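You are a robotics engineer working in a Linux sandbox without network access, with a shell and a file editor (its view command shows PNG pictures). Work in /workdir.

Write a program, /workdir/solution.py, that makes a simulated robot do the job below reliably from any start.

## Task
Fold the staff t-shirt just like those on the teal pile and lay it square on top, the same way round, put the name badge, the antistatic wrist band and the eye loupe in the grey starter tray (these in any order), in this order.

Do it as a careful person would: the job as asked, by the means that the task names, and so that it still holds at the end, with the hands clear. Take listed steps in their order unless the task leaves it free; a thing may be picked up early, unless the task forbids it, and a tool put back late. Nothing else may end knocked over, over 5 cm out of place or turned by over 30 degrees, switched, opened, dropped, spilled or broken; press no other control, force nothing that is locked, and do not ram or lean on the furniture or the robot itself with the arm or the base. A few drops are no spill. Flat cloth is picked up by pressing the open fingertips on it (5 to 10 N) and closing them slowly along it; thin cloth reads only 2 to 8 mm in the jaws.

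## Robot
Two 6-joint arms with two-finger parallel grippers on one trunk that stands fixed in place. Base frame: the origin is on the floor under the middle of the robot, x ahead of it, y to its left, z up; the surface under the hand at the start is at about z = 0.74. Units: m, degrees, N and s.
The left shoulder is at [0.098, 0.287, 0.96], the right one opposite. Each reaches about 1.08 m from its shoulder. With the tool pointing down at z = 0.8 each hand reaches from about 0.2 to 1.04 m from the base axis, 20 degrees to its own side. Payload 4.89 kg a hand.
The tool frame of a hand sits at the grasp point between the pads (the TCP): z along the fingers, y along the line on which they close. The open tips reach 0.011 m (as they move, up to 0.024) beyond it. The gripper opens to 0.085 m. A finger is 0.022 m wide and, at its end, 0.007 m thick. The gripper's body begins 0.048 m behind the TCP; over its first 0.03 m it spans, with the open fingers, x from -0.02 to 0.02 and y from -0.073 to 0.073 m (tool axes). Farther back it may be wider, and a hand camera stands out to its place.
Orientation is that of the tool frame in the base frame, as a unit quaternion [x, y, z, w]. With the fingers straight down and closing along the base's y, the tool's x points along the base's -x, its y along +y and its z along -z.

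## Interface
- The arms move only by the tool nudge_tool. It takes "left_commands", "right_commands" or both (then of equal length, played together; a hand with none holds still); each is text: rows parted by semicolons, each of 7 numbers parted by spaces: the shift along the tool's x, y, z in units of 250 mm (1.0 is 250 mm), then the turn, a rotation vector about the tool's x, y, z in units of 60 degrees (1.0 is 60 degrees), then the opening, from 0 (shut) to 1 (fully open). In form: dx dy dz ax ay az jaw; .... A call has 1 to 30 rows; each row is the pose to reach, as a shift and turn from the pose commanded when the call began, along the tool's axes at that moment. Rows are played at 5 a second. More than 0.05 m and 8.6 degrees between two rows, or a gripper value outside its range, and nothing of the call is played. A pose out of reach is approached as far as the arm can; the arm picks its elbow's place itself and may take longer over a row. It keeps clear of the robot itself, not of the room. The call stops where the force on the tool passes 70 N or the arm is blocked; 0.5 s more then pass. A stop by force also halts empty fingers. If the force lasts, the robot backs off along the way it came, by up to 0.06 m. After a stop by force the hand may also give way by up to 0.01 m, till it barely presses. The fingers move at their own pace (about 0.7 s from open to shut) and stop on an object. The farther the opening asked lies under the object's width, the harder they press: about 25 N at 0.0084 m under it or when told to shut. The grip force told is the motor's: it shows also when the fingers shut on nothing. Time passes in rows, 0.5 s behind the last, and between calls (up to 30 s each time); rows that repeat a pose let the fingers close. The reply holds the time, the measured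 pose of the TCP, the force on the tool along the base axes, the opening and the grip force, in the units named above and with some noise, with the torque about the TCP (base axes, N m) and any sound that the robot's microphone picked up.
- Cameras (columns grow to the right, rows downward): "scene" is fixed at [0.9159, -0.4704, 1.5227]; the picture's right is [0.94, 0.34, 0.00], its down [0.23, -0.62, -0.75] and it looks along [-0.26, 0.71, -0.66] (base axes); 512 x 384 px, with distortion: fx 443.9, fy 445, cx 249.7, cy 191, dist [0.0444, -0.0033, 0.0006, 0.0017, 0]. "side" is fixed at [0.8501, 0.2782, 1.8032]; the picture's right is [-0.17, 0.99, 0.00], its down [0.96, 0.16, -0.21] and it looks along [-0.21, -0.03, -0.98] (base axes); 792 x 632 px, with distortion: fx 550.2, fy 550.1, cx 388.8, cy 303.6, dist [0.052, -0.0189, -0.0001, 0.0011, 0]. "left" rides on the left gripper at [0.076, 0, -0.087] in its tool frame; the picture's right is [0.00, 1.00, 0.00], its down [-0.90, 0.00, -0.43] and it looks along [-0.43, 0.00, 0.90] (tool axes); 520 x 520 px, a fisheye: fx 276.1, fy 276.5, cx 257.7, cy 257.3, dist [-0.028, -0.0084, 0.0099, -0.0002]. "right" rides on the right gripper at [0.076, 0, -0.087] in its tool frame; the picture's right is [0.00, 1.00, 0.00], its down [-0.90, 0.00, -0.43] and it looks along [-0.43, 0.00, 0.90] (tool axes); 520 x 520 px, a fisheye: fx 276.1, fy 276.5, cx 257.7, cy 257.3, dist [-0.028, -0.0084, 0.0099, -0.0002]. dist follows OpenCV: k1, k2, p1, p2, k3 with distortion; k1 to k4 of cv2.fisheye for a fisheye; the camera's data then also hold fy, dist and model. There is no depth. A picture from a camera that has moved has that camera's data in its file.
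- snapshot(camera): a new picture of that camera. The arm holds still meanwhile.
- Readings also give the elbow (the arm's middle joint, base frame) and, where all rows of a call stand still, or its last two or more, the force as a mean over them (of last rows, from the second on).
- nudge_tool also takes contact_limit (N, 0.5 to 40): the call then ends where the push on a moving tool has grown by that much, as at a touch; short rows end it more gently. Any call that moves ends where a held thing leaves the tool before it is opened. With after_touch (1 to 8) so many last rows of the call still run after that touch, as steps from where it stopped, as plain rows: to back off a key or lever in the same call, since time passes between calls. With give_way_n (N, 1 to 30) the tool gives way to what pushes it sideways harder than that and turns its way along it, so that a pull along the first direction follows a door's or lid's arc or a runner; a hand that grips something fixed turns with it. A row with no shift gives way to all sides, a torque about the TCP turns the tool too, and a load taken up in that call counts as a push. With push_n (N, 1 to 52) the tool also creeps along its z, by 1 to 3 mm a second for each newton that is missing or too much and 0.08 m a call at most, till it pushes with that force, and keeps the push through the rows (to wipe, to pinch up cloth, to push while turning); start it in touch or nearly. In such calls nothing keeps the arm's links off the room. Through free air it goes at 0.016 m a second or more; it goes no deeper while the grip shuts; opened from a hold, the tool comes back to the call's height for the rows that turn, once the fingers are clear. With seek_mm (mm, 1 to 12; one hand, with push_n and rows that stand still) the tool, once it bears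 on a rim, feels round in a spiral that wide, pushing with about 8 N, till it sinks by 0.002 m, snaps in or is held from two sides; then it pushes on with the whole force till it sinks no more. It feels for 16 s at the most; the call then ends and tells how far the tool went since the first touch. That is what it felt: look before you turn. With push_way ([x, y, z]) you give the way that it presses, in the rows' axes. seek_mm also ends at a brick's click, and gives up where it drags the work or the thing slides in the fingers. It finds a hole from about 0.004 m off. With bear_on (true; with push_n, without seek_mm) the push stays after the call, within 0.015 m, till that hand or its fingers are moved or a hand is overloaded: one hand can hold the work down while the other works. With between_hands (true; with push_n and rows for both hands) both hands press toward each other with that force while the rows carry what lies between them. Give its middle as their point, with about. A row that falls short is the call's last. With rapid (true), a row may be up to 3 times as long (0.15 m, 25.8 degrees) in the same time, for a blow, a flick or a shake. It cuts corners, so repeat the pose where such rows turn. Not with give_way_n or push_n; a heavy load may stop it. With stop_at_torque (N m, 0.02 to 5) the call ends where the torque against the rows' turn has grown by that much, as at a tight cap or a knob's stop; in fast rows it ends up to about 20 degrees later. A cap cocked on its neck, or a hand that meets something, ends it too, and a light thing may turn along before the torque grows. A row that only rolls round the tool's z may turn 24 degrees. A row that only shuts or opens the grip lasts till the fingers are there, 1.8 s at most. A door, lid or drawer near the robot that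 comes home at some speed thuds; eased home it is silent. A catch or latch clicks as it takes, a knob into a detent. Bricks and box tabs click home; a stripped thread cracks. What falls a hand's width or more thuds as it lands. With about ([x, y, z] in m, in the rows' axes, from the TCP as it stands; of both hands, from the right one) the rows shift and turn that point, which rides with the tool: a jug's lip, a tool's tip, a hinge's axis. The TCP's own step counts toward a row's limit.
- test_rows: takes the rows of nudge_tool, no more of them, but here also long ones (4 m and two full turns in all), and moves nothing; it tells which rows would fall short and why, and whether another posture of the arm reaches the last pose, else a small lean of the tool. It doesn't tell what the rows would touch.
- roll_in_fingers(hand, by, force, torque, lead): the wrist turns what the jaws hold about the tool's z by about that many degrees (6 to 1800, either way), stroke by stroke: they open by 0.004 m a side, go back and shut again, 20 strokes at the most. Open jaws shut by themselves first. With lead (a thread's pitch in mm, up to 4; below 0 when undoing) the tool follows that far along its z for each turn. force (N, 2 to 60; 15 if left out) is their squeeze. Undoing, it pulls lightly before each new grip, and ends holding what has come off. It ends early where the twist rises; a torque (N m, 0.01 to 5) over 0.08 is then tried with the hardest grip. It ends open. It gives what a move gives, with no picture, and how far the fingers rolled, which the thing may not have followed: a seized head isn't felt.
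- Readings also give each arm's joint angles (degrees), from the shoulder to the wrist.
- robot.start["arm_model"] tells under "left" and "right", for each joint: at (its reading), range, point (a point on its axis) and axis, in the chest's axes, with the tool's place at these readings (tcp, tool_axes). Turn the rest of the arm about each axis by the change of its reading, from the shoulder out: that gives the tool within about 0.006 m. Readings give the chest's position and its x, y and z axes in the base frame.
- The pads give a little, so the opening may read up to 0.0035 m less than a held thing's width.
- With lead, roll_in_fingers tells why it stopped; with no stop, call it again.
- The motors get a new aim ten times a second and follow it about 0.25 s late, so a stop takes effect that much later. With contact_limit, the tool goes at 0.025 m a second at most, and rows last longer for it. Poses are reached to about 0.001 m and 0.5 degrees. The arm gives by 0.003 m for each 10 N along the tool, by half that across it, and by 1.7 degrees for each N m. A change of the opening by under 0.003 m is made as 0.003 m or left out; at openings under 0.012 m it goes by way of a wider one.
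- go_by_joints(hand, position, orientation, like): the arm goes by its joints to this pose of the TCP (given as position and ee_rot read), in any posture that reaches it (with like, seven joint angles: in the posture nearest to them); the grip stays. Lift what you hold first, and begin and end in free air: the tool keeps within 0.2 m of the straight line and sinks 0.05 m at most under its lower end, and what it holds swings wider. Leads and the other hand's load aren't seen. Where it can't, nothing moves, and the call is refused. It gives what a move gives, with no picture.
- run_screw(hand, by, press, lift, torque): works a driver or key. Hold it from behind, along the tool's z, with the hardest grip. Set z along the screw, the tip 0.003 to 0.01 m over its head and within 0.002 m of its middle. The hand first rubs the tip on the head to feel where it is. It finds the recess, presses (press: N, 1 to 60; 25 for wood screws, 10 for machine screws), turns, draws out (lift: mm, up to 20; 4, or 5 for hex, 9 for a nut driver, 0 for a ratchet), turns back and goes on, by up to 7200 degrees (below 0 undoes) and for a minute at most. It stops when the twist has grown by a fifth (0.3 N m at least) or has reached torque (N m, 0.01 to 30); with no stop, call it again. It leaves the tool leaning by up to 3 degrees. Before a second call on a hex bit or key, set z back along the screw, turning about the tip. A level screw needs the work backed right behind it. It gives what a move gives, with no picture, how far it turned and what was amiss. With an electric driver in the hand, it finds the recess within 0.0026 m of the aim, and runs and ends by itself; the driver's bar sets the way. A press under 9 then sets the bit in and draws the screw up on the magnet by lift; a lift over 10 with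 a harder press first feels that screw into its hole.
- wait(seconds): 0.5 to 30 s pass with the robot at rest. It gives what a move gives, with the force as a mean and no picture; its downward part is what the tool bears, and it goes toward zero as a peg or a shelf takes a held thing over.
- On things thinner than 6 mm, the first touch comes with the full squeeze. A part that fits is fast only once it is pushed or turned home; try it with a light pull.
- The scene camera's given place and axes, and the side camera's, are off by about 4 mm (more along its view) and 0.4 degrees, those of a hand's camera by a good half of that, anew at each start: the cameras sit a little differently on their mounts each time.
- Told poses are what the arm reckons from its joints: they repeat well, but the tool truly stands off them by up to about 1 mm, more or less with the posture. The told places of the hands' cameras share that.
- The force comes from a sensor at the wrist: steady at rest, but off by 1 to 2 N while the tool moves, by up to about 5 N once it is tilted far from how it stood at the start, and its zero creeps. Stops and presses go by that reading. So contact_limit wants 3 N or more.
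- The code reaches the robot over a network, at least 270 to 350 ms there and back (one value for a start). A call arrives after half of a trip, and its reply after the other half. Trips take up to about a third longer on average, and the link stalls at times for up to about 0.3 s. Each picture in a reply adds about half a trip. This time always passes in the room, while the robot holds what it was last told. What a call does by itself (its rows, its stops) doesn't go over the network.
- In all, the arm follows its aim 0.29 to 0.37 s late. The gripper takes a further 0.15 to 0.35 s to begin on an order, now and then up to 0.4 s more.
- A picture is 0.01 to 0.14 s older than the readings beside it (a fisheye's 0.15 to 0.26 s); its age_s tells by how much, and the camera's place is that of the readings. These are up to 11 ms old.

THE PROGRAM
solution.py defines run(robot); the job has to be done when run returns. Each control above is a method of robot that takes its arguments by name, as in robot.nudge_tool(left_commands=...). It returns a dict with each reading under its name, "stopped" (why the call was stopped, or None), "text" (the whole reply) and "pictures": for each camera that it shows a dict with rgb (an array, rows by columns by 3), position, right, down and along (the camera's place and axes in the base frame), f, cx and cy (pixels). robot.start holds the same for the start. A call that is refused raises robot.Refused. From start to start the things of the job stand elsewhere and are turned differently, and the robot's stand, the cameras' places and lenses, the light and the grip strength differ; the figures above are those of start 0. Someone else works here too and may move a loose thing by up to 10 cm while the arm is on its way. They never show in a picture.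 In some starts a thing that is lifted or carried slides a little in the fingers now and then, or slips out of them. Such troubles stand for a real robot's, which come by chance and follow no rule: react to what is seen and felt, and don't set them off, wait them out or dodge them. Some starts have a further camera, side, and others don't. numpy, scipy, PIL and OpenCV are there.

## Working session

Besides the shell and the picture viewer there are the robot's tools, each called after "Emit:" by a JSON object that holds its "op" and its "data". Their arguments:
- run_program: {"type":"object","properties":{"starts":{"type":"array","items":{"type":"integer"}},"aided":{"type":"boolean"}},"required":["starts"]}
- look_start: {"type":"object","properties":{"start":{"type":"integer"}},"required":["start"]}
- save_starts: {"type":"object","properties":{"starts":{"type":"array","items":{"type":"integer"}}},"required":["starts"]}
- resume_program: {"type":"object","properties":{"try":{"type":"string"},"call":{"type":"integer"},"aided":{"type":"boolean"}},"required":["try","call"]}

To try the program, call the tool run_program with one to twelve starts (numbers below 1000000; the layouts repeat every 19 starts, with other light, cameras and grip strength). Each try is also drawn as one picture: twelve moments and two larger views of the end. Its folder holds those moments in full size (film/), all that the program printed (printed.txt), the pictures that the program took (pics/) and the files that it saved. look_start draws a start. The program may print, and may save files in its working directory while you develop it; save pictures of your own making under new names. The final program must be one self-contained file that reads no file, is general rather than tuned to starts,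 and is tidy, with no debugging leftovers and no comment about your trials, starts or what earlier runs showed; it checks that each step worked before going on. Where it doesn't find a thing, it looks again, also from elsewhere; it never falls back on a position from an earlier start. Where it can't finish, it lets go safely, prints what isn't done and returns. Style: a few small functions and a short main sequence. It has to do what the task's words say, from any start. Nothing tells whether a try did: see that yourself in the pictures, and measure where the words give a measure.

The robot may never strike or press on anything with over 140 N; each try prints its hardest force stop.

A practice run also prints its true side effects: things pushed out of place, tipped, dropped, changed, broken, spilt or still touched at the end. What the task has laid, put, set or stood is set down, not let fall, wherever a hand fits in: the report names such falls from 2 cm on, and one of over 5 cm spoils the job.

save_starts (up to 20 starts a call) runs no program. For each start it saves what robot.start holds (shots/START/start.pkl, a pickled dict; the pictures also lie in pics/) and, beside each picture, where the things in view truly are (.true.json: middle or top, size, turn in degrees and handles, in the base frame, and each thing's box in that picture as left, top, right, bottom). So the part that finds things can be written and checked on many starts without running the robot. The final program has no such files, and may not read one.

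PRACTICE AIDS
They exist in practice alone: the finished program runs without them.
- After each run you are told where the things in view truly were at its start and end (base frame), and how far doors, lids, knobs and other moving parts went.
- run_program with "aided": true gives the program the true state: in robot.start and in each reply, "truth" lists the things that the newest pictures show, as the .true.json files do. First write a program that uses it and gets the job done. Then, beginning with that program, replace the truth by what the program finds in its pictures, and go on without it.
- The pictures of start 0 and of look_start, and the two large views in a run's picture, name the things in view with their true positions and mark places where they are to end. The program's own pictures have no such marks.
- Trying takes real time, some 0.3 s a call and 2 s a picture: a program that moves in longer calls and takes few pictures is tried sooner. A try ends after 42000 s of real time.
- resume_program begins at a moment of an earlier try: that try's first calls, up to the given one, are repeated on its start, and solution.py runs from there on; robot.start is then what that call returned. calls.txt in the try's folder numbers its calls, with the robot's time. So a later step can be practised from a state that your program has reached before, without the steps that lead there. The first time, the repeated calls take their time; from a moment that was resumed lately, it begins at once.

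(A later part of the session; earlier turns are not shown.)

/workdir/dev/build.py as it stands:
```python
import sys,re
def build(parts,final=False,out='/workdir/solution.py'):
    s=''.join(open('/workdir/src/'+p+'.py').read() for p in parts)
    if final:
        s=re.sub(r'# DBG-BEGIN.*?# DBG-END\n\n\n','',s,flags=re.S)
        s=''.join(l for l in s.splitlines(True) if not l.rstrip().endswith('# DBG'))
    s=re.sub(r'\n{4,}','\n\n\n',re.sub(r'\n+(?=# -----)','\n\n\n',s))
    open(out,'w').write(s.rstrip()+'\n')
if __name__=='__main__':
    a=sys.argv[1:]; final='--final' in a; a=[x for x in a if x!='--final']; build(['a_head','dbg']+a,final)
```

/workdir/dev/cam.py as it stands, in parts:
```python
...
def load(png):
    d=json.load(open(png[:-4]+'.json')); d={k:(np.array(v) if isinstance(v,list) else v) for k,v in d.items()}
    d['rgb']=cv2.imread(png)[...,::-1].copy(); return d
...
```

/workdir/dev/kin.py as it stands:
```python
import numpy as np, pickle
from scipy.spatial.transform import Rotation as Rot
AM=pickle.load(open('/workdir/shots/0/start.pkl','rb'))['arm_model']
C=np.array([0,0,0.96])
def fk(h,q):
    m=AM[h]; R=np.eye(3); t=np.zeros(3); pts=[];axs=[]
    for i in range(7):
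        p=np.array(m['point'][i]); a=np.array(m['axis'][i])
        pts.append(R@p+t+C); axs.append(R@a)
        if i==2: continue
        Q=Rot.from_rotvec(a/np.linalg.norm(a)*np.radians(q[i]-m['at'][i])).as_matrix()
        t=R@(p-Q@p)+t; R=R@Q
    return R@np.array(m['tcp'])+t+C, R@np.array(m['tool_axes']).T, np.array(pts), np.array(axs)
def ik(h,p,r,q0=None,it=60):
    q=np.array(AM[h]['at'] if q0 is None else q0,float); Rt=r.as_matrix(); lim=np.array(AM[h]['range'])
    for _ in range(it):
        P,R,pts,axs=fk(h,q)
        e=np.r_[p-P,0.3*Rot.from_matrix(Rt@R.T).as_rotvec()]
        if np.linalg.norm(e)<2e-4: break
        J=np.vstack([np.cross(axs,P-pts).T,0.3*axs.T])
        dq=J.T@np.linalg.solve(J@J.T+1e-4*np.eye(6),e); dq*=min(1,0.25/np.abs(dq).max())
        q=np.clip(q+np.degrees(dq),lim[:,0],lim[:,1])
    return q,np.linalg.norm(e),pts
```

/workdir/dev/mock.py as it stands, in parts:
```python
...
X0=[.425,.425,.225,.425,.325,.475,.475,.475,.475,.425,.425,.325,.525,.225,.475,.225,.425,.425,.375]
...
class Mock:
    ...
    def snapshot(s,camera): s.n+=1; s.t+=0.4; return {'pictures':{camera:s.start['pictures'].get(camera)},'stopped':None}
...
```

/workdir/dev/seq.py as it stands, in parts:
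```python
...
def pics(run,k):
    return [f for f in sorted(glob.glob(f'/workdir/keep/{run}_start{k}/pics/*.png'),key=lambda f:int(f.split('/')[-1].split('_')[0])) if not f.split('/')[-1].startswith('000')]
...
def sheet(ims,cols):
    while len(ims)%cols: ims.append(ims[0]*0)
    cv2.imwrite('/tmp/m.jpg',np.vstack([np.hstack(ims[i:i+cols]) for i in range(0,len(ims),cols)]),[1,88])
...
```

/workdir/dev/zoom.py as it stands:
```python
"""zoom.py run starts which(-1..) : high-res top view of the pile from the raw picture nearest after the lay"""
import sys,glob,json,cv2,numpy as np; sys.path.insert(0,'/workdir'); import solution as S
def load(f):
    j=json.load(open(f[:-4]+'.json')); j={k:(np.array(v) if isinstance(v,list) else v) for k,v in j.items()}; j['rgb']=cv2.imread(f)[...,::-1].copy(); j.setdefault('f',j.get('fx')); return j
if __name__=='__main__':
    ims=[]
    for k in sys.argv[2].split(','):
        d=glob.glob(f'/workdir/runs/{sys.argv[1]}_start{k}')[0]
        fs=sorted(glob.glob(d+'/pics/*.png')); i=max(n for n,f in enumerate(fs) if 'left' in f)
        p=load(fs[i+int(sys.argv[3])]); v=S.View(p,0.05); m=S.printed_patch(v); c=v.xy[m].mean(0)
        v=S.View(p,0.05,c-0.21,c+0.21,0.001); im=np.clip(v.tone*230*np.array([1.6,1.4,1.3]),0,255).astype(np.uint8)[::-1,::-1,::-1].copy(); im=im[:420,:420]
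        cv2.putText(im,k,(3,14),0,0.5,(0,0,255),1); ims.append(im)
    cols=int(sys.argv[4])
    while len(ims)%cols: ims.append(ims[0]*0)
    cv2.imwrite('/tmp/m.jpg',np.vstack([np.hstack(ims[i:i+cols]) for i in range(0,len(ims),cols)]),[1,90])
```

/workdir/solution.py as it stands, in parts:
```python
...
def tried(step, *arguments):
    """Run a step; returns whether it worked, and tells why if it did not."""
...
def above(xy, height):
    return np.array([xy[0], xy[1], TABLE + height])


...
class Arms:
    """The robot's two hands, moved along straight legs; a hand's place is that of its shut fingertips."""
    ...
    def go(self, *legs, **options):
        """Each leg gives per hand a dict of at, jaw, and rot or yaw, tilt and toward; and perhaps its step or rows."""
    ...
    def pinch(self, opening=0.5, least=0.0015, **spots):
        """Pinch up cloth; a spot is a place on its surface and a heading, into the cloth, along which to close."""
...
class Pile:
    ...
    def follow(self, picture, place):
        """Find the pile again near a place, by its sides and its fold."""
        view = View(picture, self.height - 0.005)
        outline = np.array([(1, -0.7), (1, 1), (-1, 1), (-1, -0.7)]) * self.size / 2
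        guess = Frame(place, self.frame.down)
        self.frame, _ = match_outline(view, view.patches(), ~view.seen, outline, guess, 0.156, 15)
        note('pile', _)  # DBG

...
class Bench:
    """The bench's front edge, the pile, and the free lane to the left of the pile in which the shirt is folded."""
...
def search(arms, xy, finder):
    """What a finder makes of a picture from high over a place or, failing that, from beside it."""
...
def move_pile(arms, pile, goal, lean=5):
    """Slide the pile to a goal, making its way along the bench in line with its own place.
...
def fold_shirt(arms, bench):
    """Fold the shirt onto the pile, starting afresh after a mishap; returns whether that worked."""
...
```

```bash
cd /workdir; cat > src/x9.py <<'EOF'


class Cut(Exception):
    pass


job, plain_trace = run, trace


def log(*a):
    line = ' '.join(str(np.round(x, 3).tolist() if isinstance(x, (np.ndarray, float, np.floating)) else x) for x in a) + '\n'
    open('log.txt', 'a').write(line); open('trace.txt', 'a').write('## ' + line)


def trace(arms, options):
    plain_trace(arms, options)
    if 'truth' in arms.robot.start and arms.state['time_s'] > 850:
        raise Cut


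def tumble(arms, bench):
    place, across = search(arms, (bench.near + 0.15, -0.15), partial(first_hold, bench, (9, 0)))
    arms.pinch(right=(above(place, 0.008), across))
    x, share = min(bench.front + 0.25, 0.74), 0.25 + 0.6 * (bench.pile.home.origin[0] * 1e4 % 1)
    low = np.array([x - 0.02, arms.place('right')[1] / 2 - 0.04, 1.1])
    arms.go({'right': dict(at=low, yaw=30)}, {'right': dict(at=low + share * ([x, 0, 1.58] - low), tilt=72 * share)},
            {'right': dict(jaw=0.6), 'rows': 5})


def run(robot):
    if 'truth' not in robot.start:
        return job(robot)
    arms = Arms(robot)
    try:
        bench = Bench(arms)
        move_pile(arms, bench.pile, bench.aside)
        tried(tumble, arms, bench)
        for _ in range(3):
            print('RESULT', fold_shirt(arms, bench), round(arms.state['time_s']), flush=True)
            tried(move_pile, arms, bench.pile, bench.pile.home.origin, 18)
            for t in robot.snapshot(camera='right').get('truth') or []:
                if 'neck' not in t:
                    log('HOME', t.get('name'), t.get('centre') or t.get('top'), t.get('yaw'))
            if arms.state['time_s'] > 740:
                break
            tried(clear_pile, arms, bench)
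    except Cut:
        print('cut')
EOF
python3 dev/build.py b_arm c_see d_shirt e_things f_main x9; python3 -m pyflakes solution.py 2>/dev/null | head; cat > /tmp/t.py <<'EOF'
import sys,os; sys.path.insert(0,'/workdir/dev')
from seq import *
from mock import Mock
os.chdir('/tmp/mock')
for k,i in ((651,14),(663,15),(664,14),(661,14),(646,39)):
    b=bench('051',k); F=pics('051',k); P=[load(f) for f in F]; b.pile.follow(P[i-1],P[i-1]['position'][:2]+[.056,0])
    m=Mock(k%19); seq=[P[i],P[i+1]]; m.snapshot=lambda camera:{'pictures':{camera:seq.pop(0)}}; a=S.Arms(m)
    class Pc: widths=[.28,.28]
    open('log.txt','w'); print(k,S.tried(S.draw_back,a,b.pile,Pc,-.03),S.tried(S.check_on_pile,a,b.pile)); print(*[l for l in open('log.txt') if l[:3] in('mid','che')],end='')
    b=bench('051',k); b.missed=[]; seq=[P[5]]; print(S.tried(S.tumble,a,b),a.place('right').round(2))
EOF
python3 /tmp/t.py
```

```text
651 True True
middles 0.002 0.015 levels -0.082 -0.082
 check [0.002, 0.001] [0.014, 0.006] own print [-0.001, 0.004]
True [ 0.72 -0.05  1.41]
663 True True
middles -0.01 -0.0 levels -0.072 -0.068
 check [0.012, 0.01] [0.024, 0.019] own print [-0.002, 0.002]
True [ 0.67 -0.11  1.25]
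664 True True
middles 0.006 -0.001 levels -0.094 -0.07
 check [0.023, 0.005] [0.024, 0.009] own print [-0.002, 0.004]
True [ 0.62 -0.06  1.37]
661 True True
middles -0.008 -0.002 levels -0.086 -0.086
 check [0.003, 0.001] [0.01, 0.012] own print [0.001, 0.003]
True [ 0.48 -0.08  1.3 ]
646 True True
middles -0.005 -0.001 levels -0.056 -0.064
 check [0.015, 0.016] [0.003, 0.009] own print [0.0, 0.001]
True [ 0.67 -0.02  1.5 ]
```

Emit:
{"op": "run_program", "data": {"starts": [665,667,669,670,671,673,674,677,678,680,682,683], "aided": true}}

```text
start 665: the program ran to its end; ended at 851 s after 220 calls; force stops 0; side effects: staff pile was pushed out of place; picture: runs/053_start665/film.png
truly, at the start (base frame, m): teal staff t-shirt middle [0.639, -0.113, 0.784], its own corners (two of the hem, then the upper outer ends) [[0.545, -0.114, 0.744], [0.652, -0.095, 0.742], [0.55, -0.235, 0.752], [0.575, -0.048, 0.741]], the middle of its top edge [0.748, -0.154, 0.744], 12% lying open; name badge middle [0.488, 0.315, 0.748], turned 110.0 degrees; grey starter tray inside top [0.738, 0.255, 0.744], turned -106.0 degrees; antistatic wrist band middle [0.578, 0.314, 0.749], turned -102.0 degrees; eye loupe middle [0.587, 0.391, 0.757], turned -166.0 degrees; grey starter tray middle [0.738, 0.255, 0.755], turned -106.0 degrees
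truly, at the end (base frame, m): teal staff t-shirt middle [0.592, -0.271, 0.75], its own corners (two of the hem, then the upper outer ends) [[0.511, 0.165, 0.743], [0.778, -0.152, 0.742], [0.569, -0.551, 0.741], [0.854, -0.242, 0.741]], the middle of its top edge [0.556, -0.437, 0.742], 47% lying open; name badge middle [0.488, 0.315, 0.748], turned 110.0 degrees; grey starter tray inside top [0.738, 0.255, 0.744], turned -106.0 degrees; antistatic wrist band middle [0.578, 0.314, 0.749], turned -102.0 degrees; eye loupe middle [0.587, 0.391, 0.757], turned -166.0 degrees; grey starter tray middle [0.738, 0.255, 0.755], turned -106.0 degrees
fold_onto_pile: the first side is folded in askew
RESULT True 691
cut

start 667: the program ran to its end; ended at 852 s after 216 calls; force stops 0; side effects: staff pile was pushed out of place; staff tee is still touched; picture: runs/053_start667/film.png
truly, at the start (base frame, m): teal staff t-shirt middle [0.467, -0.084, 0.784], its own corners (two of the hem, then the upper outer ends) [[0.373, -0.091, 0.745], [0.478, -0.066, 0.742], [0.384, -0.211, 0.752], [0.4, -0.023, 0.741]], the middle of its top edge [0.577, -0.119, 0.744], 12% lying open; name badge middle [0.297, 0.359, 0.748], turned 175.0 degrees; grey starter tray inside top [0.562, 0.31, 0.744], turned -94.0 degrees; antistatic wrist band middle [0.375, 0.289, 0.749], turned 55.0 degrees; eye loupe middle [0.421, 0.435, 0.757], turned -71.0 degrees; grey starter tray middle [0.562, 0.31, 0.755], turned -94.0 degrees
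truly, at the end (base frame, m): teal staff t-shirt middle [0.511, -0.128, 0.751], its own corners (two of the hem, then the upper outer ends) [[0.491, -0.222, 0.78], [0.609, -0.19, 0.787], [0.463, -0.209, 0.759], [0.553, -0.185, 0.745]], the middle of its top edge [0.516, -0.34, 0.742], 32% lying open; name badge middle [0.297, 0.359, 0.748], turned 175.0 degrees; grey starter tray inside top [0.562, 0.31, 0.744], turned -94.0 degrees; antistatic wrist band middle [0.375, 0.289, 0.749], turned 55.0 degrees; eye loupe middle [0.421, 0.435, 0.757], turned -71.0 degrees
RESULT True 416
cut

start 669: the program ran to its end; ended at 853 s after 227 calls; force stops 0; side effects: staff tee is still touched; picture: runs/053_start669/film.png
truly, at the start (base frame, m): teal staff t-shirt middle [0.553, -0.156, 0.784], its own corners (two of the hem, then the upper outer ends) [[0.458, -0.149, 0.744], [0.566, -0.139, 0.742], [0.452, -0.27, 0.752], [0.495, -0.086, 0.741]], the middle of its top edge [0.657, -0.207, 0.744], 12% lying open; name badge middle [0.384, 0.349, 0.748], turned 157.0 degrees; grey starter tray inside top [0.649, 0.383, 0.744], turned -98.0 degrees; antistatic wrist band middle [0.465, 0.276, 0.749], turned -81.0 degrees; eye loupe middle [0.453, 0.423, 0.757], turned -40.0 degrees; grey starter tray middle [0.649, 0.383, 0.755], turned -98.0 degrees
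truly, at the end (base frame, m): teal staff t-shirt middle [0.504, -0.207, 0.751], its own corners (two of the hem, then the upper outer ends) [[0.474, 0.194, 0.749], [0.496, -0.183, 0.756], [0.767, -0.301, 0.741], [0.548, -0.302, 0.754]], the middle of its top edge [0.505, -0.469, 0.743], 42% lying open; name badge middle [0.384, 0.349, 0.748], turned 157.0 degrees; grey starter tray inside top [0.649, 0.383, 0.744], turned -98.0 degrees; antistatic wrist band middle [0.465, 0.276, 0.749], turned -81.0 degrees; eye loupe middle [0.453, 0.423, 0.757], turned -40.0 degrees; grey starter tray middle [0.649, 0.383, 0.755], turned -98.0 degrees; folded teal t-shirt middle [0.561, -0.664, 0.749], turned -91.0 degrees; folded teal t-shirt middle [0.554, -0.662, 0.769], turned -89.0 degrees
fold_onto_pile: stopped in row 14 (right hand): the held thing left the tool; the commanded pose is now the measured one
fold_onto_pile: the shirt does not lie flat on its face
cut

start 670: the program ran to its end; ended at 851 s after 218 calls; force stops 0; side effects: staff tee is still touched; picture: runs/053_start670/film.png
truly, at the start (base frame, m): teal staff t-shirt middle [0.759, -0.101, 0.784], its own corners (two of the hem, then the upper outer ends) [[0.665, -0.112, 0.744], [0.769, -0.081, 0.742], [0.683, -0.232, 0.752], [0.688, -0.043, 0.741]], the middle of its top edge [0.871, -0.13, 0.744], 12% lying open; name badge middle [0.566, 0.398, 0.748], turned 125.0 degrees; grey starter tray inside top [0.788, 0.408, 0.744], turned -99.0 degrees; antistatic wrist band middle [0.612, 0.289, 0.749], turned 149.0 degrees; eye loupe middle [0.638, 0.405, 0.757], turned -84.0 degrees
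truly, at the end (base frame, m): teal staff t-shirt middle [0.697, -0.145, 0.747], its own corners (two of the hem, then the upper outer ends) [[0.872, -0.102, 0.771], [0.6, 0.203, 0.742], [0.966, 0.002, 0.747], [0.57, -0.493, 0.803]], the middle of its top edge [0.866, -0.323, 0.743], 57% lying open; name badge middle [0.566, 0.398, 0.748], turned 125.0 degrees; grey starter tray inside top [0.788, 0.408, 0.744], turned -99.0 degrees; antistatic wrist band middle [0.612, 0.289, 0.749], turned 149.0 degrees; eye loupe middle [0.638, 0.405, 0.757], turned -84.0 degrees
RESULT True 622
cut

start 671: the program ran to its end; ended at 792 s after 192 calls; force stops 0; side effects: none; picture: runs/053_start671/film.png
truly, at the start (base frame, m): teal staff t-shirt middle [0.678, -0.077, 0.784], its own corners (two of the hem, then the upper outer ends) [[0.584, -0.083, 0.745], [0.69, -0.058, 0.742], [0.594, -0.204, 0.752], [0.611, -0.015, 0.741]], the middle of its top edge [0.788, -0.113, 0.744], 12% lying open; name badge middle [0.532, 0.339, 0.748], turned 136.0 degrees; grey starter tray inside top [0.797, 0.287, 0.744], turned -78.0 degrees; antistatic wrist band middle [0.624, 0.299, 0.749], turned -102.0 degrees; eye loupe middle [0.61, 0.421, 0.757], turned -120.0 degrees; grey starter tray middle [0.797, 0.287, 0.755], turned -78.0 degrees
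truly, at the end (base frame, m): teal staff t-shirt middle [0.694, -0.628, 0.792], its own corners (two of the hem, then the upper outer ends) [[0.793, -0.55, 0.788], [0.792, -0.678, 0.789], [0.786, -0.602, 0.782], [0.756, -0.673, 0.796]], the middle of its top edge [0.881, -0.616, 0.781], 30% lying open; name badge middle [0.532, 0.339, 0.748], turned 136.0 degrees; grey starter tray inside top [0.797, 0.287, 0.744], turned -78.0 degrees; antistatic wrist band middle [0.624, 0.299, 0.749], turned -102.0 degrees; eye loupe middle [0.61, 0.421, 0.757], turned -120.0 degrees; folded teal t-shirt middle [0.705, -0.626, 0.769], turned -89.0 degrees; folded teal t-shirt middle [0.716, -0.63, 0.749], turned -91.0 degrees
RESULT True 746

start 673: the program ran to its end; ended at 853 s after 218 calls; force stops 0; side effects: staff pile was pushed out of place; staff tee is still touched; picture: runs/053_start673/film.png
truly, at the start (base frame, m): teal staff t-shirt middle [0.698, -0.095, 0.784], its own corners (two of the hem, then the upper outer ends) [[0.604, -0.087, 0.744], [0.712, -0.079, 0.742], [0.596, -0.207, 0.752], [0.641, -0.024, 0.741]], the middle of its top edge [0.801, -0.147, 0.744], 12% lying open; name badge middle [0.548, 0.323, 0.748], turned -63.0 degrees; grey starter tray inside top [0.786, 0.256, 0.744], turned -101.0 degrees; antistatic wrist band middle [0.639, 0.311, 0.749], turned -63.0 degrees; eye loupe middle [0.618, 0.411, 0.757], turned -71.0 degrees
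truly, at the end (base frame, m): teal staff t-shirt middle [0.646, -0.102, 0.758], its own corners (two of the hem, then the upper outer ends) [[0.579, -0.129, 0.761], [0.759, -0.156, 0.749], [0.613, -0.163, 0.767], [0.689, -0.157, 0.782]], the middle of its top edge [0.67, -0.11, 0.787], 18% lying open; name badge middle [0.548, 0.323, 0.748], turned -63.0 degrees; grey starter tray inside top [0.786, 0.256, 0.744], turned -101.0 degrees; antistatic wrist band middle [0.639, 0.311, 0.749], turned -63.0 degrees; eye loupe middle [0.618, 0.411, 0.757], turned -71.0 degrees; folded teal t-shirt middle [0.582, -0.384, 0.769], turned -88.0 degrees; folded teal t-shirt middle [0.593, -0.385, 0.749], turned -90.0 degrees; grey starter tray middle [0.786, 0.256, 0.755], turned -101.0 degrees
fold_onto_pile: stopped in row 4 (right hand): the held thing left the tool; the commanded pose is now the measured one
cut

start 674: the program ran to its end; ended at 854 s after 228 calls; force stops 0; side effects: staff pile was pushed out of place; staff tee is still touched; picture: runs/053_start674/film.png
truly, at the start (base frame, m): teal staff t-shirt middle [0.691, -0.113, 0.784], its own corners (two of the hem, then the upper outer ends) [[0.597, -0.114, 0.745], [0.704, -0.095, 0.742], [0.601, -0.235, 0.752], [0.628, -0.048, 0.741]], the middle of its top edge [0.8, -0.154, 0.744], 12% lying open; name badge middle [0.488, 0.31, 0.748], turned -77.0 degrees; grey starter tray inside top [0.75, 0.308, 0.744], turned -92.0 degrees; antistatic wrist band middle [0.561, 0.288, 0.749], turned -96.0 degrees; eye loupe middle [0.617, 0.408, 0.757], turned -27.0 degrees; grey starter tray middle [0.75, 0.308, 0.755], turned -92.0 degrees
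truly, at the end (base frame, m): teal staff t-shirt middle [0.654, -0.31, 0.833], its own corners (two of the hem, then the upper outer ends) [[0.65, 0.013, 0.745], [0.536, -0.241, 0.75], [0.7, -0.395, 1.03], [0.707, -0.197, 0.755]], the middle of its top edge [0.713, -0.435, 0.863], 22% lying open; name badge middle [0.488, 0.31, 0.748], turned -77.0 degrees; grey starter tray inside top [0.75, 0.308, 0.744], turned -92.0 degrees; antistatic wrist band middle [0.561, 0.288, 0.749], turned -96.0 degrees; eye loupe middle [0.617, 0.408, 0.757], turned -27.0 degrees; grey starter tray middle [0.75, 0.308, 0.755], turned -92.0 degrees
fold_onto_pile: the right hand holds no cloth
fold_onto_pile: the left hand holds no cloth
cut

start 677: the program ran to its end; ended at 854 s after 229 calls; force stops 0; side effects: staff tee is still touched; picture: runs/053_start677/film.png
truly, at the start (base frame, m): teal staff t-shirt middle [0.754, -0.072, 0.784], its own corners (two of the hem, then the upper outer ends) [[0.66, -0.081, 0.744], [0.765, -0.052, 0.742], [0.676, -0.201, 0.752], [0.685, -0.012, 0.741]], the middle of its top edge [0.866, -0.103, 0.744], 12% lying open; name badge middle [0.598, 0.396, 0.748], turned 164.0 degrees; grey starter tray inside top [0.87, 0.359, 0.744], turned -91.0 degrees; antistatic wrist band middle [0.682, 0.286, 0.749], turned 95.0 degrees; eye loupe middle [0.686, 0.393, 0.757], turned 89.0 degrees
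truly, at the end (base frame, m): teal staff t-shirt middle [0.746, -0.138, 0.745], its own corners (two of the hem, then the upper outer ends) [[0.642, 0.195, 0.745], [0.908, 0.212, 0.742], [1.039, -0.296, 0.741], [0.765, -0.293, 0.747]], the middle of its top edge [0.71, -0.447, 0.742], 73% lying open; name badge middle [0.598, 0.396, 0.748], turned 164.0 degrees; grey starter tray inside top [0.87, 0.359, 0.744], turned -91.0 degrees; antistatic wrist band middle [0.682, 0.286, 0.749], turned 95.0 degrees; eye loupe middle [0.686, 0.393, 0.757], turned 89.0 degrees; folded teal t-shirt middle [0.755, -0.634, 0.769], turned -89.0 degrees; folded teal t-shirt middle [0.761, -0.641, 0.749], turned -91.0 degrees; grey starter tray middle [0.87, 0.359, 0.755], turned -91.0 degrees
fold_onto_pile: the first side is folded in askew
fold_onto_pile: the first side is folded in askew
fold_onto_pile: the shirt does not lie flat on its face
fold_onto_pile: the first side is folded in askew
cut

start 678: the program ran to its end; ended at 853 s after 226 calls; force stops 0; side effects: staff tee is still touched; picture: runs/053_start678/film.png
truly, at the start (base frame, m): teal staff t-shirt middle [0.433, -0.145, 0.784], its own corners (two of the hem, then the upper outer ends) [[0.338, -0.138, 0.744], [0.446, -0.128, 0.742], [0.332, -0.259, 0.752], [0.375, -0.075, 0.741]], the middle of its top edge [0.537, -0.196, 0.744], 12% lying open; name badge middle [0.316, 0.31, 0.748], turned -118.0 degrees; grey starter tray inside top [0.537, 0.411, 0.744], turned -87.0 degrees; antistatic wrist band middle [0.403, 0.276, 0.749], turned -83.0 degrees; eye loupe middle [0.403, 0.391, 0.757], turned -4.0 degrees; grey starter tray middle [0.537, 0.411, 0.755], turned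 -87.0 degrees
truly, at the end (base frame, m): teal staff t-shirt middle [0.479, -0.313, 0.839], its own corners (two of the hem, then the upper outer ends) [[0.416, -0.035, 0.741], [0.53, -0.188, 0.742], [0.552, -0.382, 1.055], [0.546, -0.225, 0.741]], the middle of its top edge [0.548, -0.367, 0.882], 18% lying open; name badge middle [0.316, 0.31, 0.748], turned -118.0 degrees; grey starter tray inside top [0.537, 0.411, 0.744], turned -87.0 degrees; antistatic wrist band middle [0.403, 0.276, 0.749], turned -83.0 degrees; eye loupe middle [0.403, 0.391, 0.757], turned -4.0 degrees; folded teal t-shirt middle [0.45, -0.663, 0.769], turned -91.0 degrees
fold_onto_pile: the shirt does not lie flat on its face
fold_onto_pile: the shirt does not lie flat on its face
fold_onto_pile: the shirt does not lie flat on its face
cut

start 680: the program ran to its end; ended at 850 s after 205 calls; force stops 0; side effects: staff pile was pushed out of place; staff pile is still touched; picture: runs/053_start680/film.png
truly, at the start (base frame, m): teal staff t-shirt middle [0.466, -0.092, 0.784], its own corners (two of the hem, then the upper outer ends) [[0.372, -0.086, 0.744], [0.48, -0.075, 0.742], [0.367, -0.208, 0.752], [0.407, -0.023, 0.741]], the middle of its top edge [0.571, -0.141, 0.744], 12% lying open; name badge middle [0.306, 0.328, 0.748], turned -43.0 degrees; grey starter tray inside top [0.552, 0.24, 0.744], turned -93.0 degrees; antistatic wrist band middle [0.401, 0.277, 0.749], turned -93.0 degrees; eye loupe middle [0.406, 0.361, 0.757], turned -103.0 degrees; grey starter tray middle [0.552, 0.24, 0.755], turned -93.0 degrees
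truly, at the end (base frame, m): teal staff t-shirt middle [0.504, -0.116, 0.76], its own corners (two of the hem, then the upper outer ends) [[0.43, -0.114, 0.763], [0.555, -0.142, 0.774], [0.446, -0.13, 0.779], [0.536, -0.185, 0.782]], the middle of its top edge [0.526, -0.064, 0.751], 18% lying open; name badge middle [0.306, 0.328, 0.748], turned -43.0 degrees; grey starter tray inside top [0.552, 0.24, 0.744], turned -93.0 degrees; antistatic wrist band middle [0.401, 0.277, 0.749], turned -93.0 degrees; eye loupe middle [0.406, 0.361, 0.757], turned -103.0 degrees; folded teal t-shirt middle [0.445, -0.423, 0.749], turned -89.0 degrees; folded teal t-shirt middle [0.439, -0.424, 0.769], turned -87.0 degrees; grey starter tray middle [0.552, 0.24, 0.755], turned -93.0 degrees
RESULT True 406
cut

start 682: the program ran to its end; ended at 854 s after 224 calls; force stops 0; side effects: staff pile was pushed out of place; picture: runs/053_start682/film.png
truly, at the start (base frame, m): teal staff t-shirt middle [0.682, -0.116, 0.784], its own corners (two of the hem, then the upper outer ends) [[0.588, -0.106, 0.744], [0.696, -0.1, 0.742], [0.578, -0.227, 0.752], [0.627, -0.044, 0.741]], the middle of its top edge [0.785, -0.17, 0.744], 12% lying open; name badge middle [0.497, 0.373, 0.748], turned -125.0 degrees; grey starter tray inside top [0.728, 0.304, 0.744], turned -70.0 degrees; antistatic wrist band middle [0.576, 0.325, 0.749], turned -95.0 degrees; eye loupe middle [0.556, 0.474, 0.757], turned 119.0 degrees
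truly, at the end (base frame, m): teal staff t-shirt middle [0.668, -0.41, 0.772], its own corners (two of the hem, then the upper outer ends) [[0.663, -0.329, 0.742], [0.57, -0.385, 0.742], [0.715, -0.455, 0.777], [0.621, -0.325, 0.753]], the middle of its top edge [0.789, -0.37, 0.755], 18% lying open; name badge middle [0.497, 0.373, 0.748], turned -125.0 degrees; grey starter tray inside top [0.728, 0.304, 0.744], turned -70.0 degrees; antistatic wrist band middle [0.576, 0.325, 0.749], turned -95.0 degrees; eye loupe middle [0.556, 0.474, 0.757], turned 119.0 degrees
RESULT True 575
fold_onto_pile: the right hand holds no cloth
cut

start 683: the program ran to its end; ended at 852 s after 215 calls; force stops 0; side effects: staff pile was pushed out of place; picture: runs/053_start683/film.png
truly, at the start (base frame, m): teal staff t-shirt middle [0.562, -0.065, 0.784], its own corners (two of the hem, then the upper outer ends) [[0.468, -0.062, 0.745], [0.575, -0.047, 0.742], [0.467, -0.183, 0.752], [0.501, 0.003, 0.741]], the middle of its top edge [0.669, -0.11, 0.744], 12% lying open; name badge middle [0.441, 0.39, 0.748], turned 127.0 degrees; grey starter tray inside top [0.679, 0.367, 0.744], turned -104.0 degrees; antistatic wrist band middle [0.527, 0.335, 0.749], turned -82.0 degrees; eye loupe middle [0.486, 0.489, 0.757], turned -65.0 degrees; grey starter tray middle [0.679, 0.367, 0.755], turned -104.0 degrees
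truly, at the end (base frame, m): teal staff t-shirt middle [0.613, -0.16, 0.745], its own corners (two of the hem, then the upper outer ends) [[0.484, 0.209, 0.75], [0.804, 0.185, 0.742], [0.92, -0.345, 0.746], [0.612, -0.308, 0.746]], the middle of its top edge [0.568, -0.462, 0.742], 75% lying open; name badge middle [0.441, 0.39, 0.748], turned 127.0 degrees; grey starter tray inside top [0.679, 0.367, 0.744], turned -104.0 degrees; antistatic wrist band middle [0.527, 0.335, 0.749], turned -82.0 degrees; eye loupe middle [0.486, 0.489, 0.757], turned -65.0 degrees; folded teal t-shirt middle [0.601, -0.651, 0.769], turned -87.0 degrees; folded teal t-shirt middle [0.607, -0.651, 0.749], turned -90.0 degrees; grey starter tray middle [0.679, 0.367, 0.755], turned -104.0 degrees
RESULT True 556
cut
```

```bash
cd /workdir; for d in runs/053_start*; do mkdir -p keep/$(basename $d); cp -r $d/pics $d/*.txt keep/$(basename $d)/; done; ls keep | grep 053 | wc -l
```

```text
12
```

```bash
cd /workdir; python3 dev/build.py b_arm c_see d_shirt e_things f_main --final; wc -l solution.py; for d in keep/053_start*; do echo "== ${d: -3}"; python3 - $d <<'EOF'
import sys,re
out=[]
for l in open(sys.argv[1]+'/log.txt'):
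    w=l.split()
    if w[0]=='trail': out.append('t'+w[1][:5])
    elif w[0]=='span': out.append('s'+w[1][:4])
    elif w[0]=='diagonal':
        miss,down,pr=float(w[1]),int(w[2]),int(w[4])
        st='x' if miss>=8 else ('T' if down>0 else 'M')+('' if pr>60 else "'")
        out.append('<'+st+(' %s %s'%(down,''.join(w[6:])) if st=='T' else '')+'>')
    elif w[0]=='next': out.append('→'+w[1]+'@'+w[3])
    elif w[0]=='flat': out.append('FLAT '+' '.join(w[1:])+'\n  ')
    elif w[0]=='again': out.append('(ag'+w[1]+')')
print('  ',*out)
EOF
done
```

```text
1098 solution.py
== 665
   t-0.15 t-0.07 s0.73 <M'> →sleeve@154 t-0.14 t-0.03 s0.74 <T'> →sleeve@250 t-0.04 s0.72 <T 125 [0.21,0.652]> FLAT 0.004 99 crease [-0.151, -0.068]
   t0.036 s0.74 <T 142 [0.287,0.634]> FLAT 0.004 88 crease [-0.134, -0.152]
   t-0.03 s0.74 <x> →90@846
== 667
   t-0.12 s0.63 <x> →90@125 t-0.02 s0.74 <T 135 [0.203,0.666]> FLAT 0.003 87 crease [-0.126, -0.157]
   t-0.14 s0.63 <x> →90@555 t-0.14 s0.59 <x> →-40@614 t-0.09 s0.73 <M'> →sleeve@682 t-0.05 s0.72 <T 137 [0.289,0.603]> FLAT 0.006 93 crease [-0.133, -0.101]
  
== 669
   t-0.14 s0.69 <x> →90@123 t-0.10 s0.68 <x> →40@188 t-0.00 s0.71 <x> →90@254 t-0.04 s0.74 <x> →-40@319 t-0.06 s0.70 <x> →90@387 t-0.08 s0.73 <x> →-40@453 t-0.00 s0.74 <x> →90@547 t-0.16 t0.01 s0.73 <M'> →sleeve@639 t-0.00 s0.74 <T 126 [0.222,0.673]> FLAT 0.016 77 crease [-0.053, -0.203]
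   t0.027 s0.74 <T 127 [0.227,0.664]>
== 670
   t-0.16 t0.038 s0.74 <M> →sleeve@160 t-0.04 s0.72 <T'> →sleeve@222 t-0.03 s0.74 <T'> →sleeve@288 t-0.10 s0.73 <T 129 [0.252,0.64]> FLAT 0.004 90 crease [-0.149, -0.157]
   (ag4.0) t-0.34 t-0.18 t0.054 s0.74 <T'> →sleeve@829
== 671
   t-0.02 s0.74 <x> →90@131 t-0.10 s0.63 <x> →-40@198 (ag3.0) t-0.00 s0.74 <x> →90@280 t-0.13 s0.66 <x> →-40@347 t-0.07 s0.74 <M> →sleeve@412 t-0.09 s0.74 <T 123 [0.219,0.667]> FLAT 0.005 90 crease [-0.14, -0.135]
  
== 673
   t-0.11 s0.63 <x> →90@128 t-0.09 s0.68 <x> →-40@192 t-0.07 s0.69 <x> →90@255 t-0.15 t-0.10 s0.69 <x> →-40@350 t0.019 s0.73 <x> →90@437 t-0.10 s0.69 <x> →-40@506 t0.082 s0.74 <T'> →sleeve@572 t-0.04 s0.74 <T 127 [0.25,0.663]> FLAT 0.008 94 crease [-0.143, -0.108]
  
== 674
   (ag0.0) t-0.25 t-0.15 t-0.11 t-0.33 t-0.34 t-0.29 t0.044 s0.73 <M> →sleeve@390 t-0.11 s0.66 <x> →90@457 t-0.11 s0.73 <x> →-40@528 t-0.03 s0.71 <x> →90@592 t-0.20 t-0.07 s0.68 <M'> →sleeve@688 t-0.12 s0.71 <x> →90@752 t-0.11 s0.73 <M'> →sleeve@821 t0.0
== 677
   t-0.32 t-0.15 s0.62 <M'> →sleeve@133 t-0.14 s0.62 <x> →90@200 t-0.06 s0.73 <x> →40@266 t-0.08 s0.74 <T 134 [0.24,0.655]> FLAT 0.006 91 crease [-0.107, -0.097]
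   t0.008 s0.74 <T 133 [0.26,0.656]> FLAT 0.008 96 crease [-0.157, -0.116]
   t0.024 s0.74 <T 134 [0.247,0.647]> FLAT 0.01 95 crease [-0.117, -0.082]
   t-0.03 s0.73 <T 132 [0.247,0.626]> FLAT 0.006 96 crease [-0.127, -0.087]
   t-0.02 s0.74 <T 135 [0.252,0.638]>
== 678
   t-0.1 s0.65 <x> →90@122 t-0.05 s0.74 <M> →sleeve@192 t-0.05 s0.74 <x> →90@259 t0.006 s0.74 <M'> →sleeve@325 t-0.01 s0.74 <T 127 [0.233,0.644]> FLAT 0.014 76 crease [-0.05, -0.185]
   t-0.03 s0.74 <T 126 [0.246,0.649]> FLAT 0.014 75 crease [-0.043, -0.215]
   t-0.04 s0.74 <T 126 [0.248,0.658]> FLAT 0.014 78 crease [-0.038, -0.185]
   t-0.02 s0.74 <T'> →sleeve@752 t-0.08 s0.70 <T'> →sleeve@816 t-0.05
== 680
   t-0.27 t-0.07 s0.74 <T 129 [0.216,0.667]> FLAT 0.003 89 crease [-0.133, -0.143]
   t-0.07 s0.71 <x> →90@540 t-0.09 s0.70 <x> →40@603 t-0.03 s0.74 <T 145 [0.26,0.632]> FLAT 0.005 89 crease [-0.149, -0.138]
   (ag4.4)
== 682
   t-0.05 s0.67 <x> →90@129 t-0.19 t-0.12 s0.65 <x> →40@226 t0.03 s0.74 <M> →sleeve@285 t-0.01 s0.74 <T 125 [0.197,0.671]> FLAT 0.004 92 crease [-0.147, -0.135]
   (ag0.0) t-0.33 t-0.13 s0.69 <x> →90@781 t-0.21
== 683
   t-0.05 s0.74 <T'> →sleeve@119 t-0.00 s0.74 <T'> →sleeve@187 t-0.09 s0.67 <T'> →sleeve@250 t-0.02 s0.74 <T 125 [0.242,0.654]> (ag2.4) FLAT 0.004 90 crease [-0.122, -0.115]
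   t-0.11 s0.70 <x> →90@698 t-0.15 t-0.07 s0.74 <T 116 [0.188,0.663]>
```

```bash
cd /workdir; cp solution.py /tmp/tidy.py; printf 'def run(robot):\n    pass\n' > solution.py
```

```text
(no output)
```

Emit:
{"op": "resume_program", "data": {"try": "052_start0", "call": 1}}

```text
start 0: the program ran to its end; ended at 0 s after 0 calls; force stops 0; side effects: none; picture: runs/054_start0/film.png
truly, at the start (base frame, m): teal staff t-shirt middle [0.64, -0.113, 0.784], its own corners (two of the hem, then the upper outer ends) [[0.545, -0.114, 0.744], [0.652, -0.095, 0.742], [0.55, -0.235, 0.752], [0.575, -0.048, 0.741]], the middle of its top edge [0.748, -0.153, 0.744], 12% lying open; name badge middle [0.488, 0.315, 0.748], turned 110.0 degrees; grey starter tray inside top [0.738, 0.256, 0.744], turned -106.0 degrees; antistatic wrist band middle [0.578, 0.315, 0.749], turned -102.0 degrees; eye loupe middle [0.587, 0.391, 0.757], turned -166.0 degrees
truly, at the end (base frame, m): teal staff t-shirt middle [0.64, -0.113, 0.784], its own corners (two of the hem, then the upper outer ends) [[0.545, -0.114, 0.744], [0.652, -0.095, 0.742], [0.55, -0.235, 0.752], [0.575, -0.048, 0.741]], the middle of its top edge [0.748, -0.153, 0.744], 12% lying open; name badge middle [0.488, 0.315, 0.748], turned 110.0 degrees; grey starter tray inside top [0.738, 0.256, 0.744], turned -106.0 degrees; antistatic wrist band middle [0.578, 0.315, 0.749], turned -102.0 degrees; eye loupe middle [0.587, 0.391, 0.757], turned -166.0 degrees
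```

```bash
cd /workdir; cp /tmp/tidy.py solution.py; wc -l solution.py
```

```text
1098 solution.py
```

```bash
cd /workdir; cat > dev/fl.py <<'EOF'
"""fl.py run tags cols scale k...: sheets of the program's own top views"""
import sys,glob,cv2,numpy as np; sys.path.insert(0,'/workdir/dev')
from mock import X0
from seq import sheet
run,tags,cols,sc=sys.argv[1],sys.argv[2].split(','),int(sys.argv[3]),float(sys.argv[4]); ims=[]
for k in sys.argv[5:]:
    F=sorted(glob.glob(f'/workdir/runs/{run}_start{k}/v*.png')); x0=X0[int(k)%19]
    T=[f.split('_')[-1][:-4] for f in F]
    for i,f in enumerate(F):
        if T[i] in tags or 'T' in tags and T[i]=='diagonal' and 'flat' in T[i+1:i+3]:
            r=int((1.35-max(x0,.3)-0.62)/0.002); im=cv2.imread(f)[r:r+325,int((0.62-.3)/0.002):int((0.62+.66)/0.002)]
            im=cv2.resize(np.clip(im*1.35,0,255).astype(np.uint8),None,fx=sc,fy=sc,interpolation=cv2.INTER_AREA); cv2.putText(im,k+' '+f.split('/')[-1][:-4],(3,12),0,.42,(0,0,255),1); ims.append(im)
print(len(ims)); sheet(ims,cols)
EOF
python3 dev/fl.py 053 T,flat 6 0.66 665 669 677 678 667 670 671 673 680 682 683
```

```text
38
```

View /tmp/m.jpg

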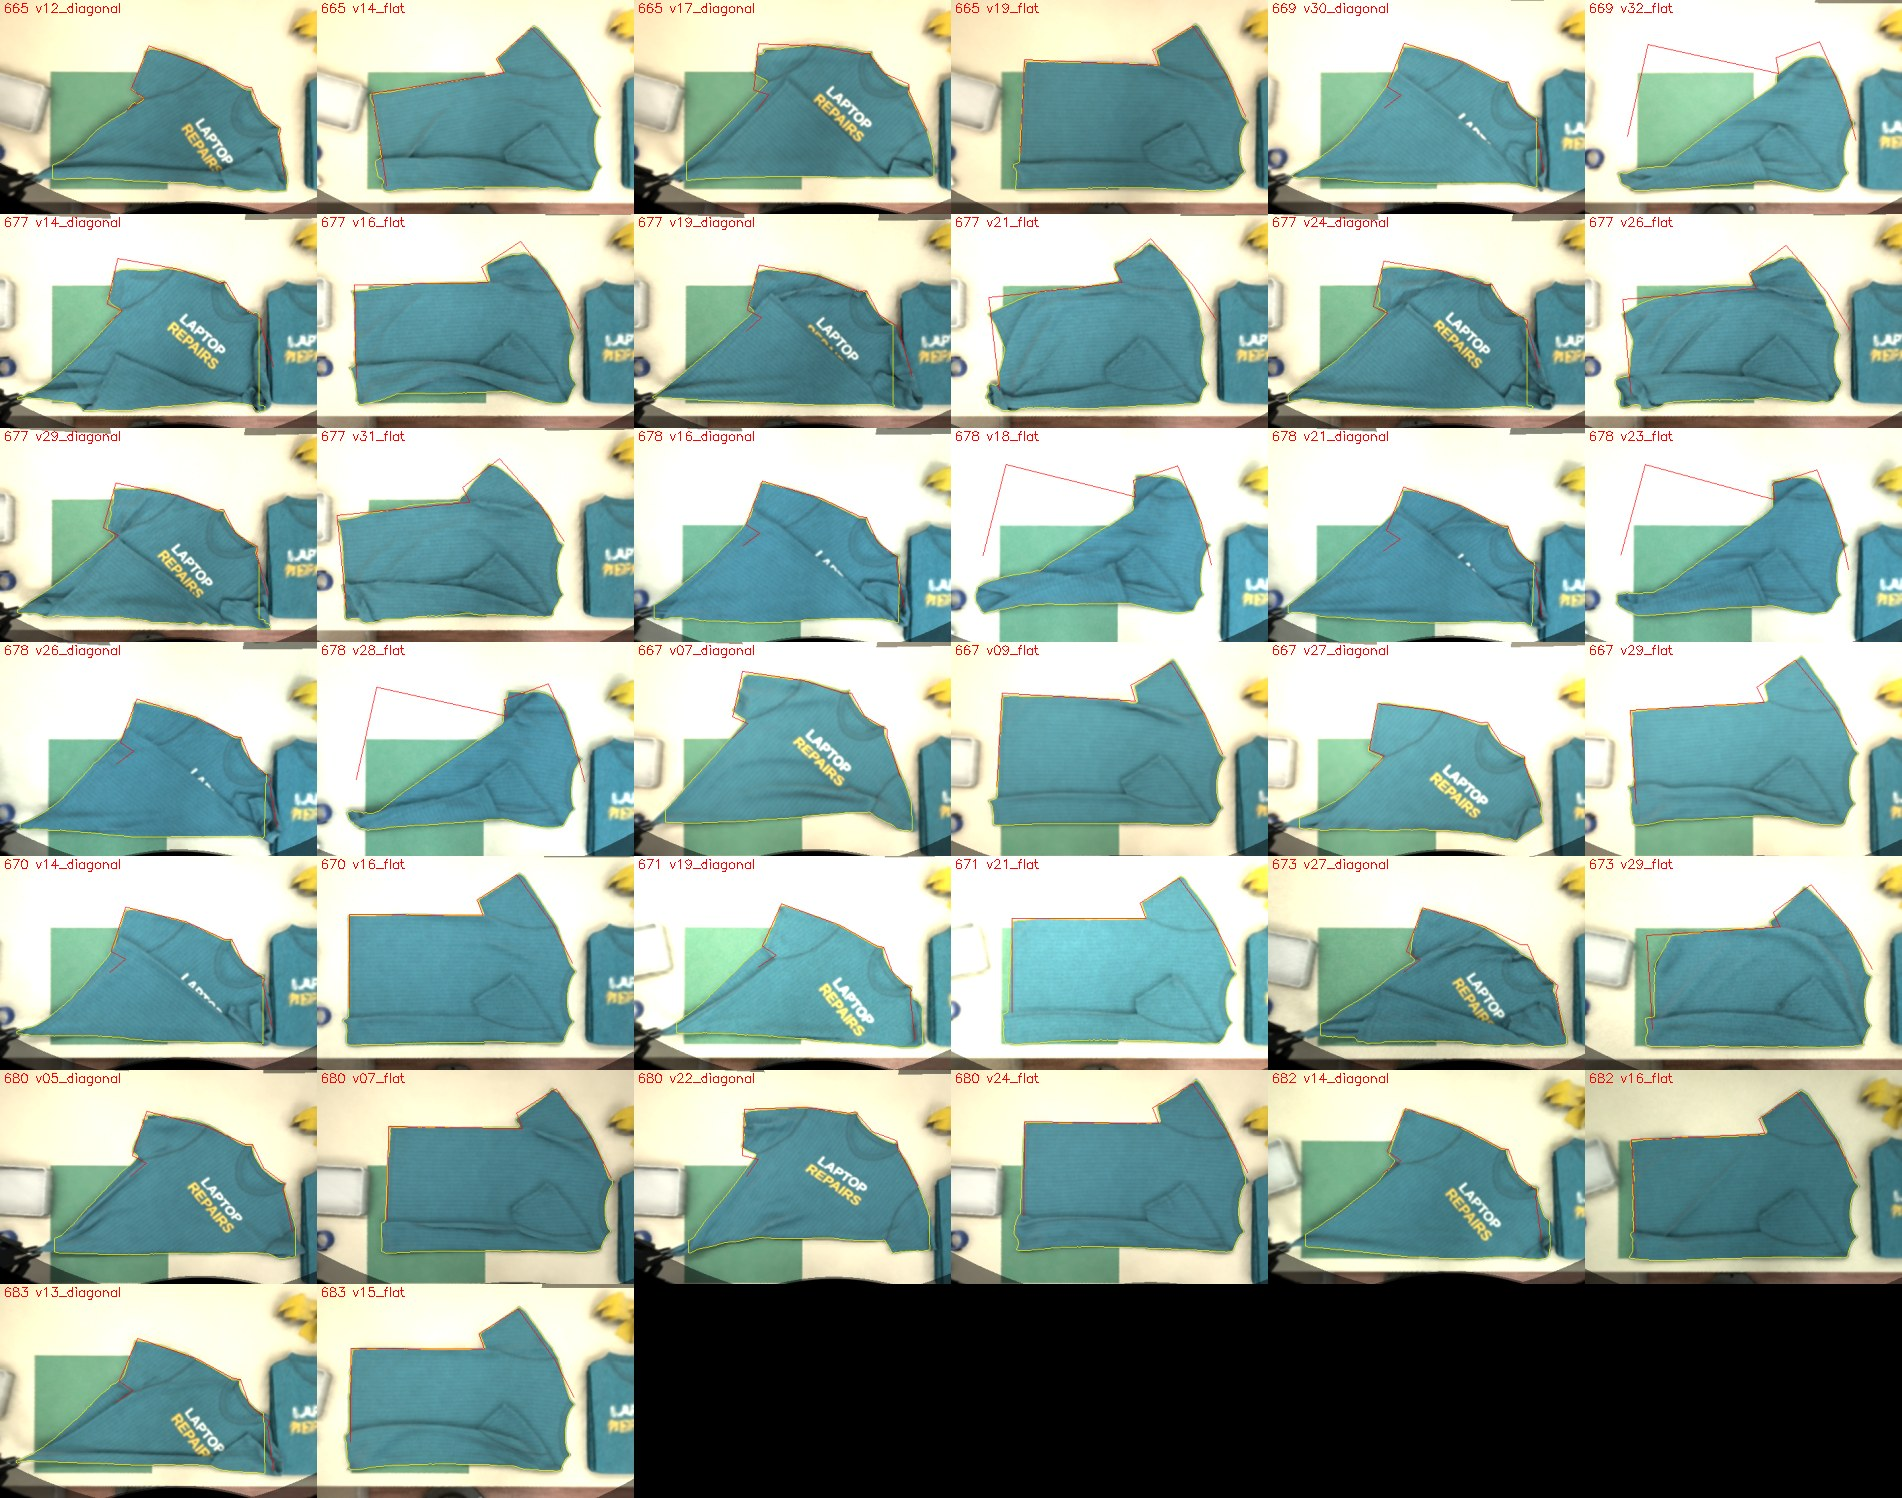

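```bash
cd /workdir; for d in runs/04[4-9]_start* runs/050_start*; do k=${d##*start}; if [ $((k%19)) = 12 ]; then echo $d $(grep -h '^flat' $d/printed.txt); fi; done; cat > dev/tt.py <<'EOF'
"""transitions: picks and the lays that follow"""
import sys,glob,cv2,numpy as np; sys.path.insert(0,'/workdir/dev')
from mock import X0
from seq import sheet
run,cols,sc=sys.argv[1],int(sys.argv[2]),float(sys.argv[3]); ims=[]
for k in sys.argv[4:]:
    F=sorted(glob.glob(f'/workdir/runs/{run}_start{k}/v*.png')); x0=X0[int(k)%19]
    T=[f.split('_')[-1][:-4] for f in F]
    for i,f in enumerate(F):
        if T[i]=='heap' or T[i]=='diagonal' and T[i+1:i+2]!=['heap']:
            r=int((1.35-max(x0,.3)-0.6)/0.002); im=cv2.imread(f); m=(im==(255,0,255)).all(-1)
            im=np.clip(im*1.4,0,255).astype(np.uint8); im[cv2.dilate(m.astype(np.uint8),np.ones((7,7)))>0]=(0,0,255)
            im=im[r:r+300,int((0.62-.25)/0.002):int((0.62+.6)/0.002)]
            im=cv2.resize(im,None,fx=sc,fy=sc,interpolation=cv2.INTER_AREA); cv2.putText(im,k+' '+f.split('/')[-1][1:3]+(' T' if T[i]!='heap' else ''),(3,12),0,.42,(0,0,255),1); ims.append(im)
print(len(ims)); sheet(ims,cols)
EOF
python3 dev/tt.py 053 9 0.5 665 667 669 670 671 673
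```

```text
runs/044_start487
runs/045_start487
runs/047_start620 flat 0.004 91 crease [-0.118, -0.112]
runs/049_start639 flat 0.003 90 crease [-0.127, -0.119]
59
```

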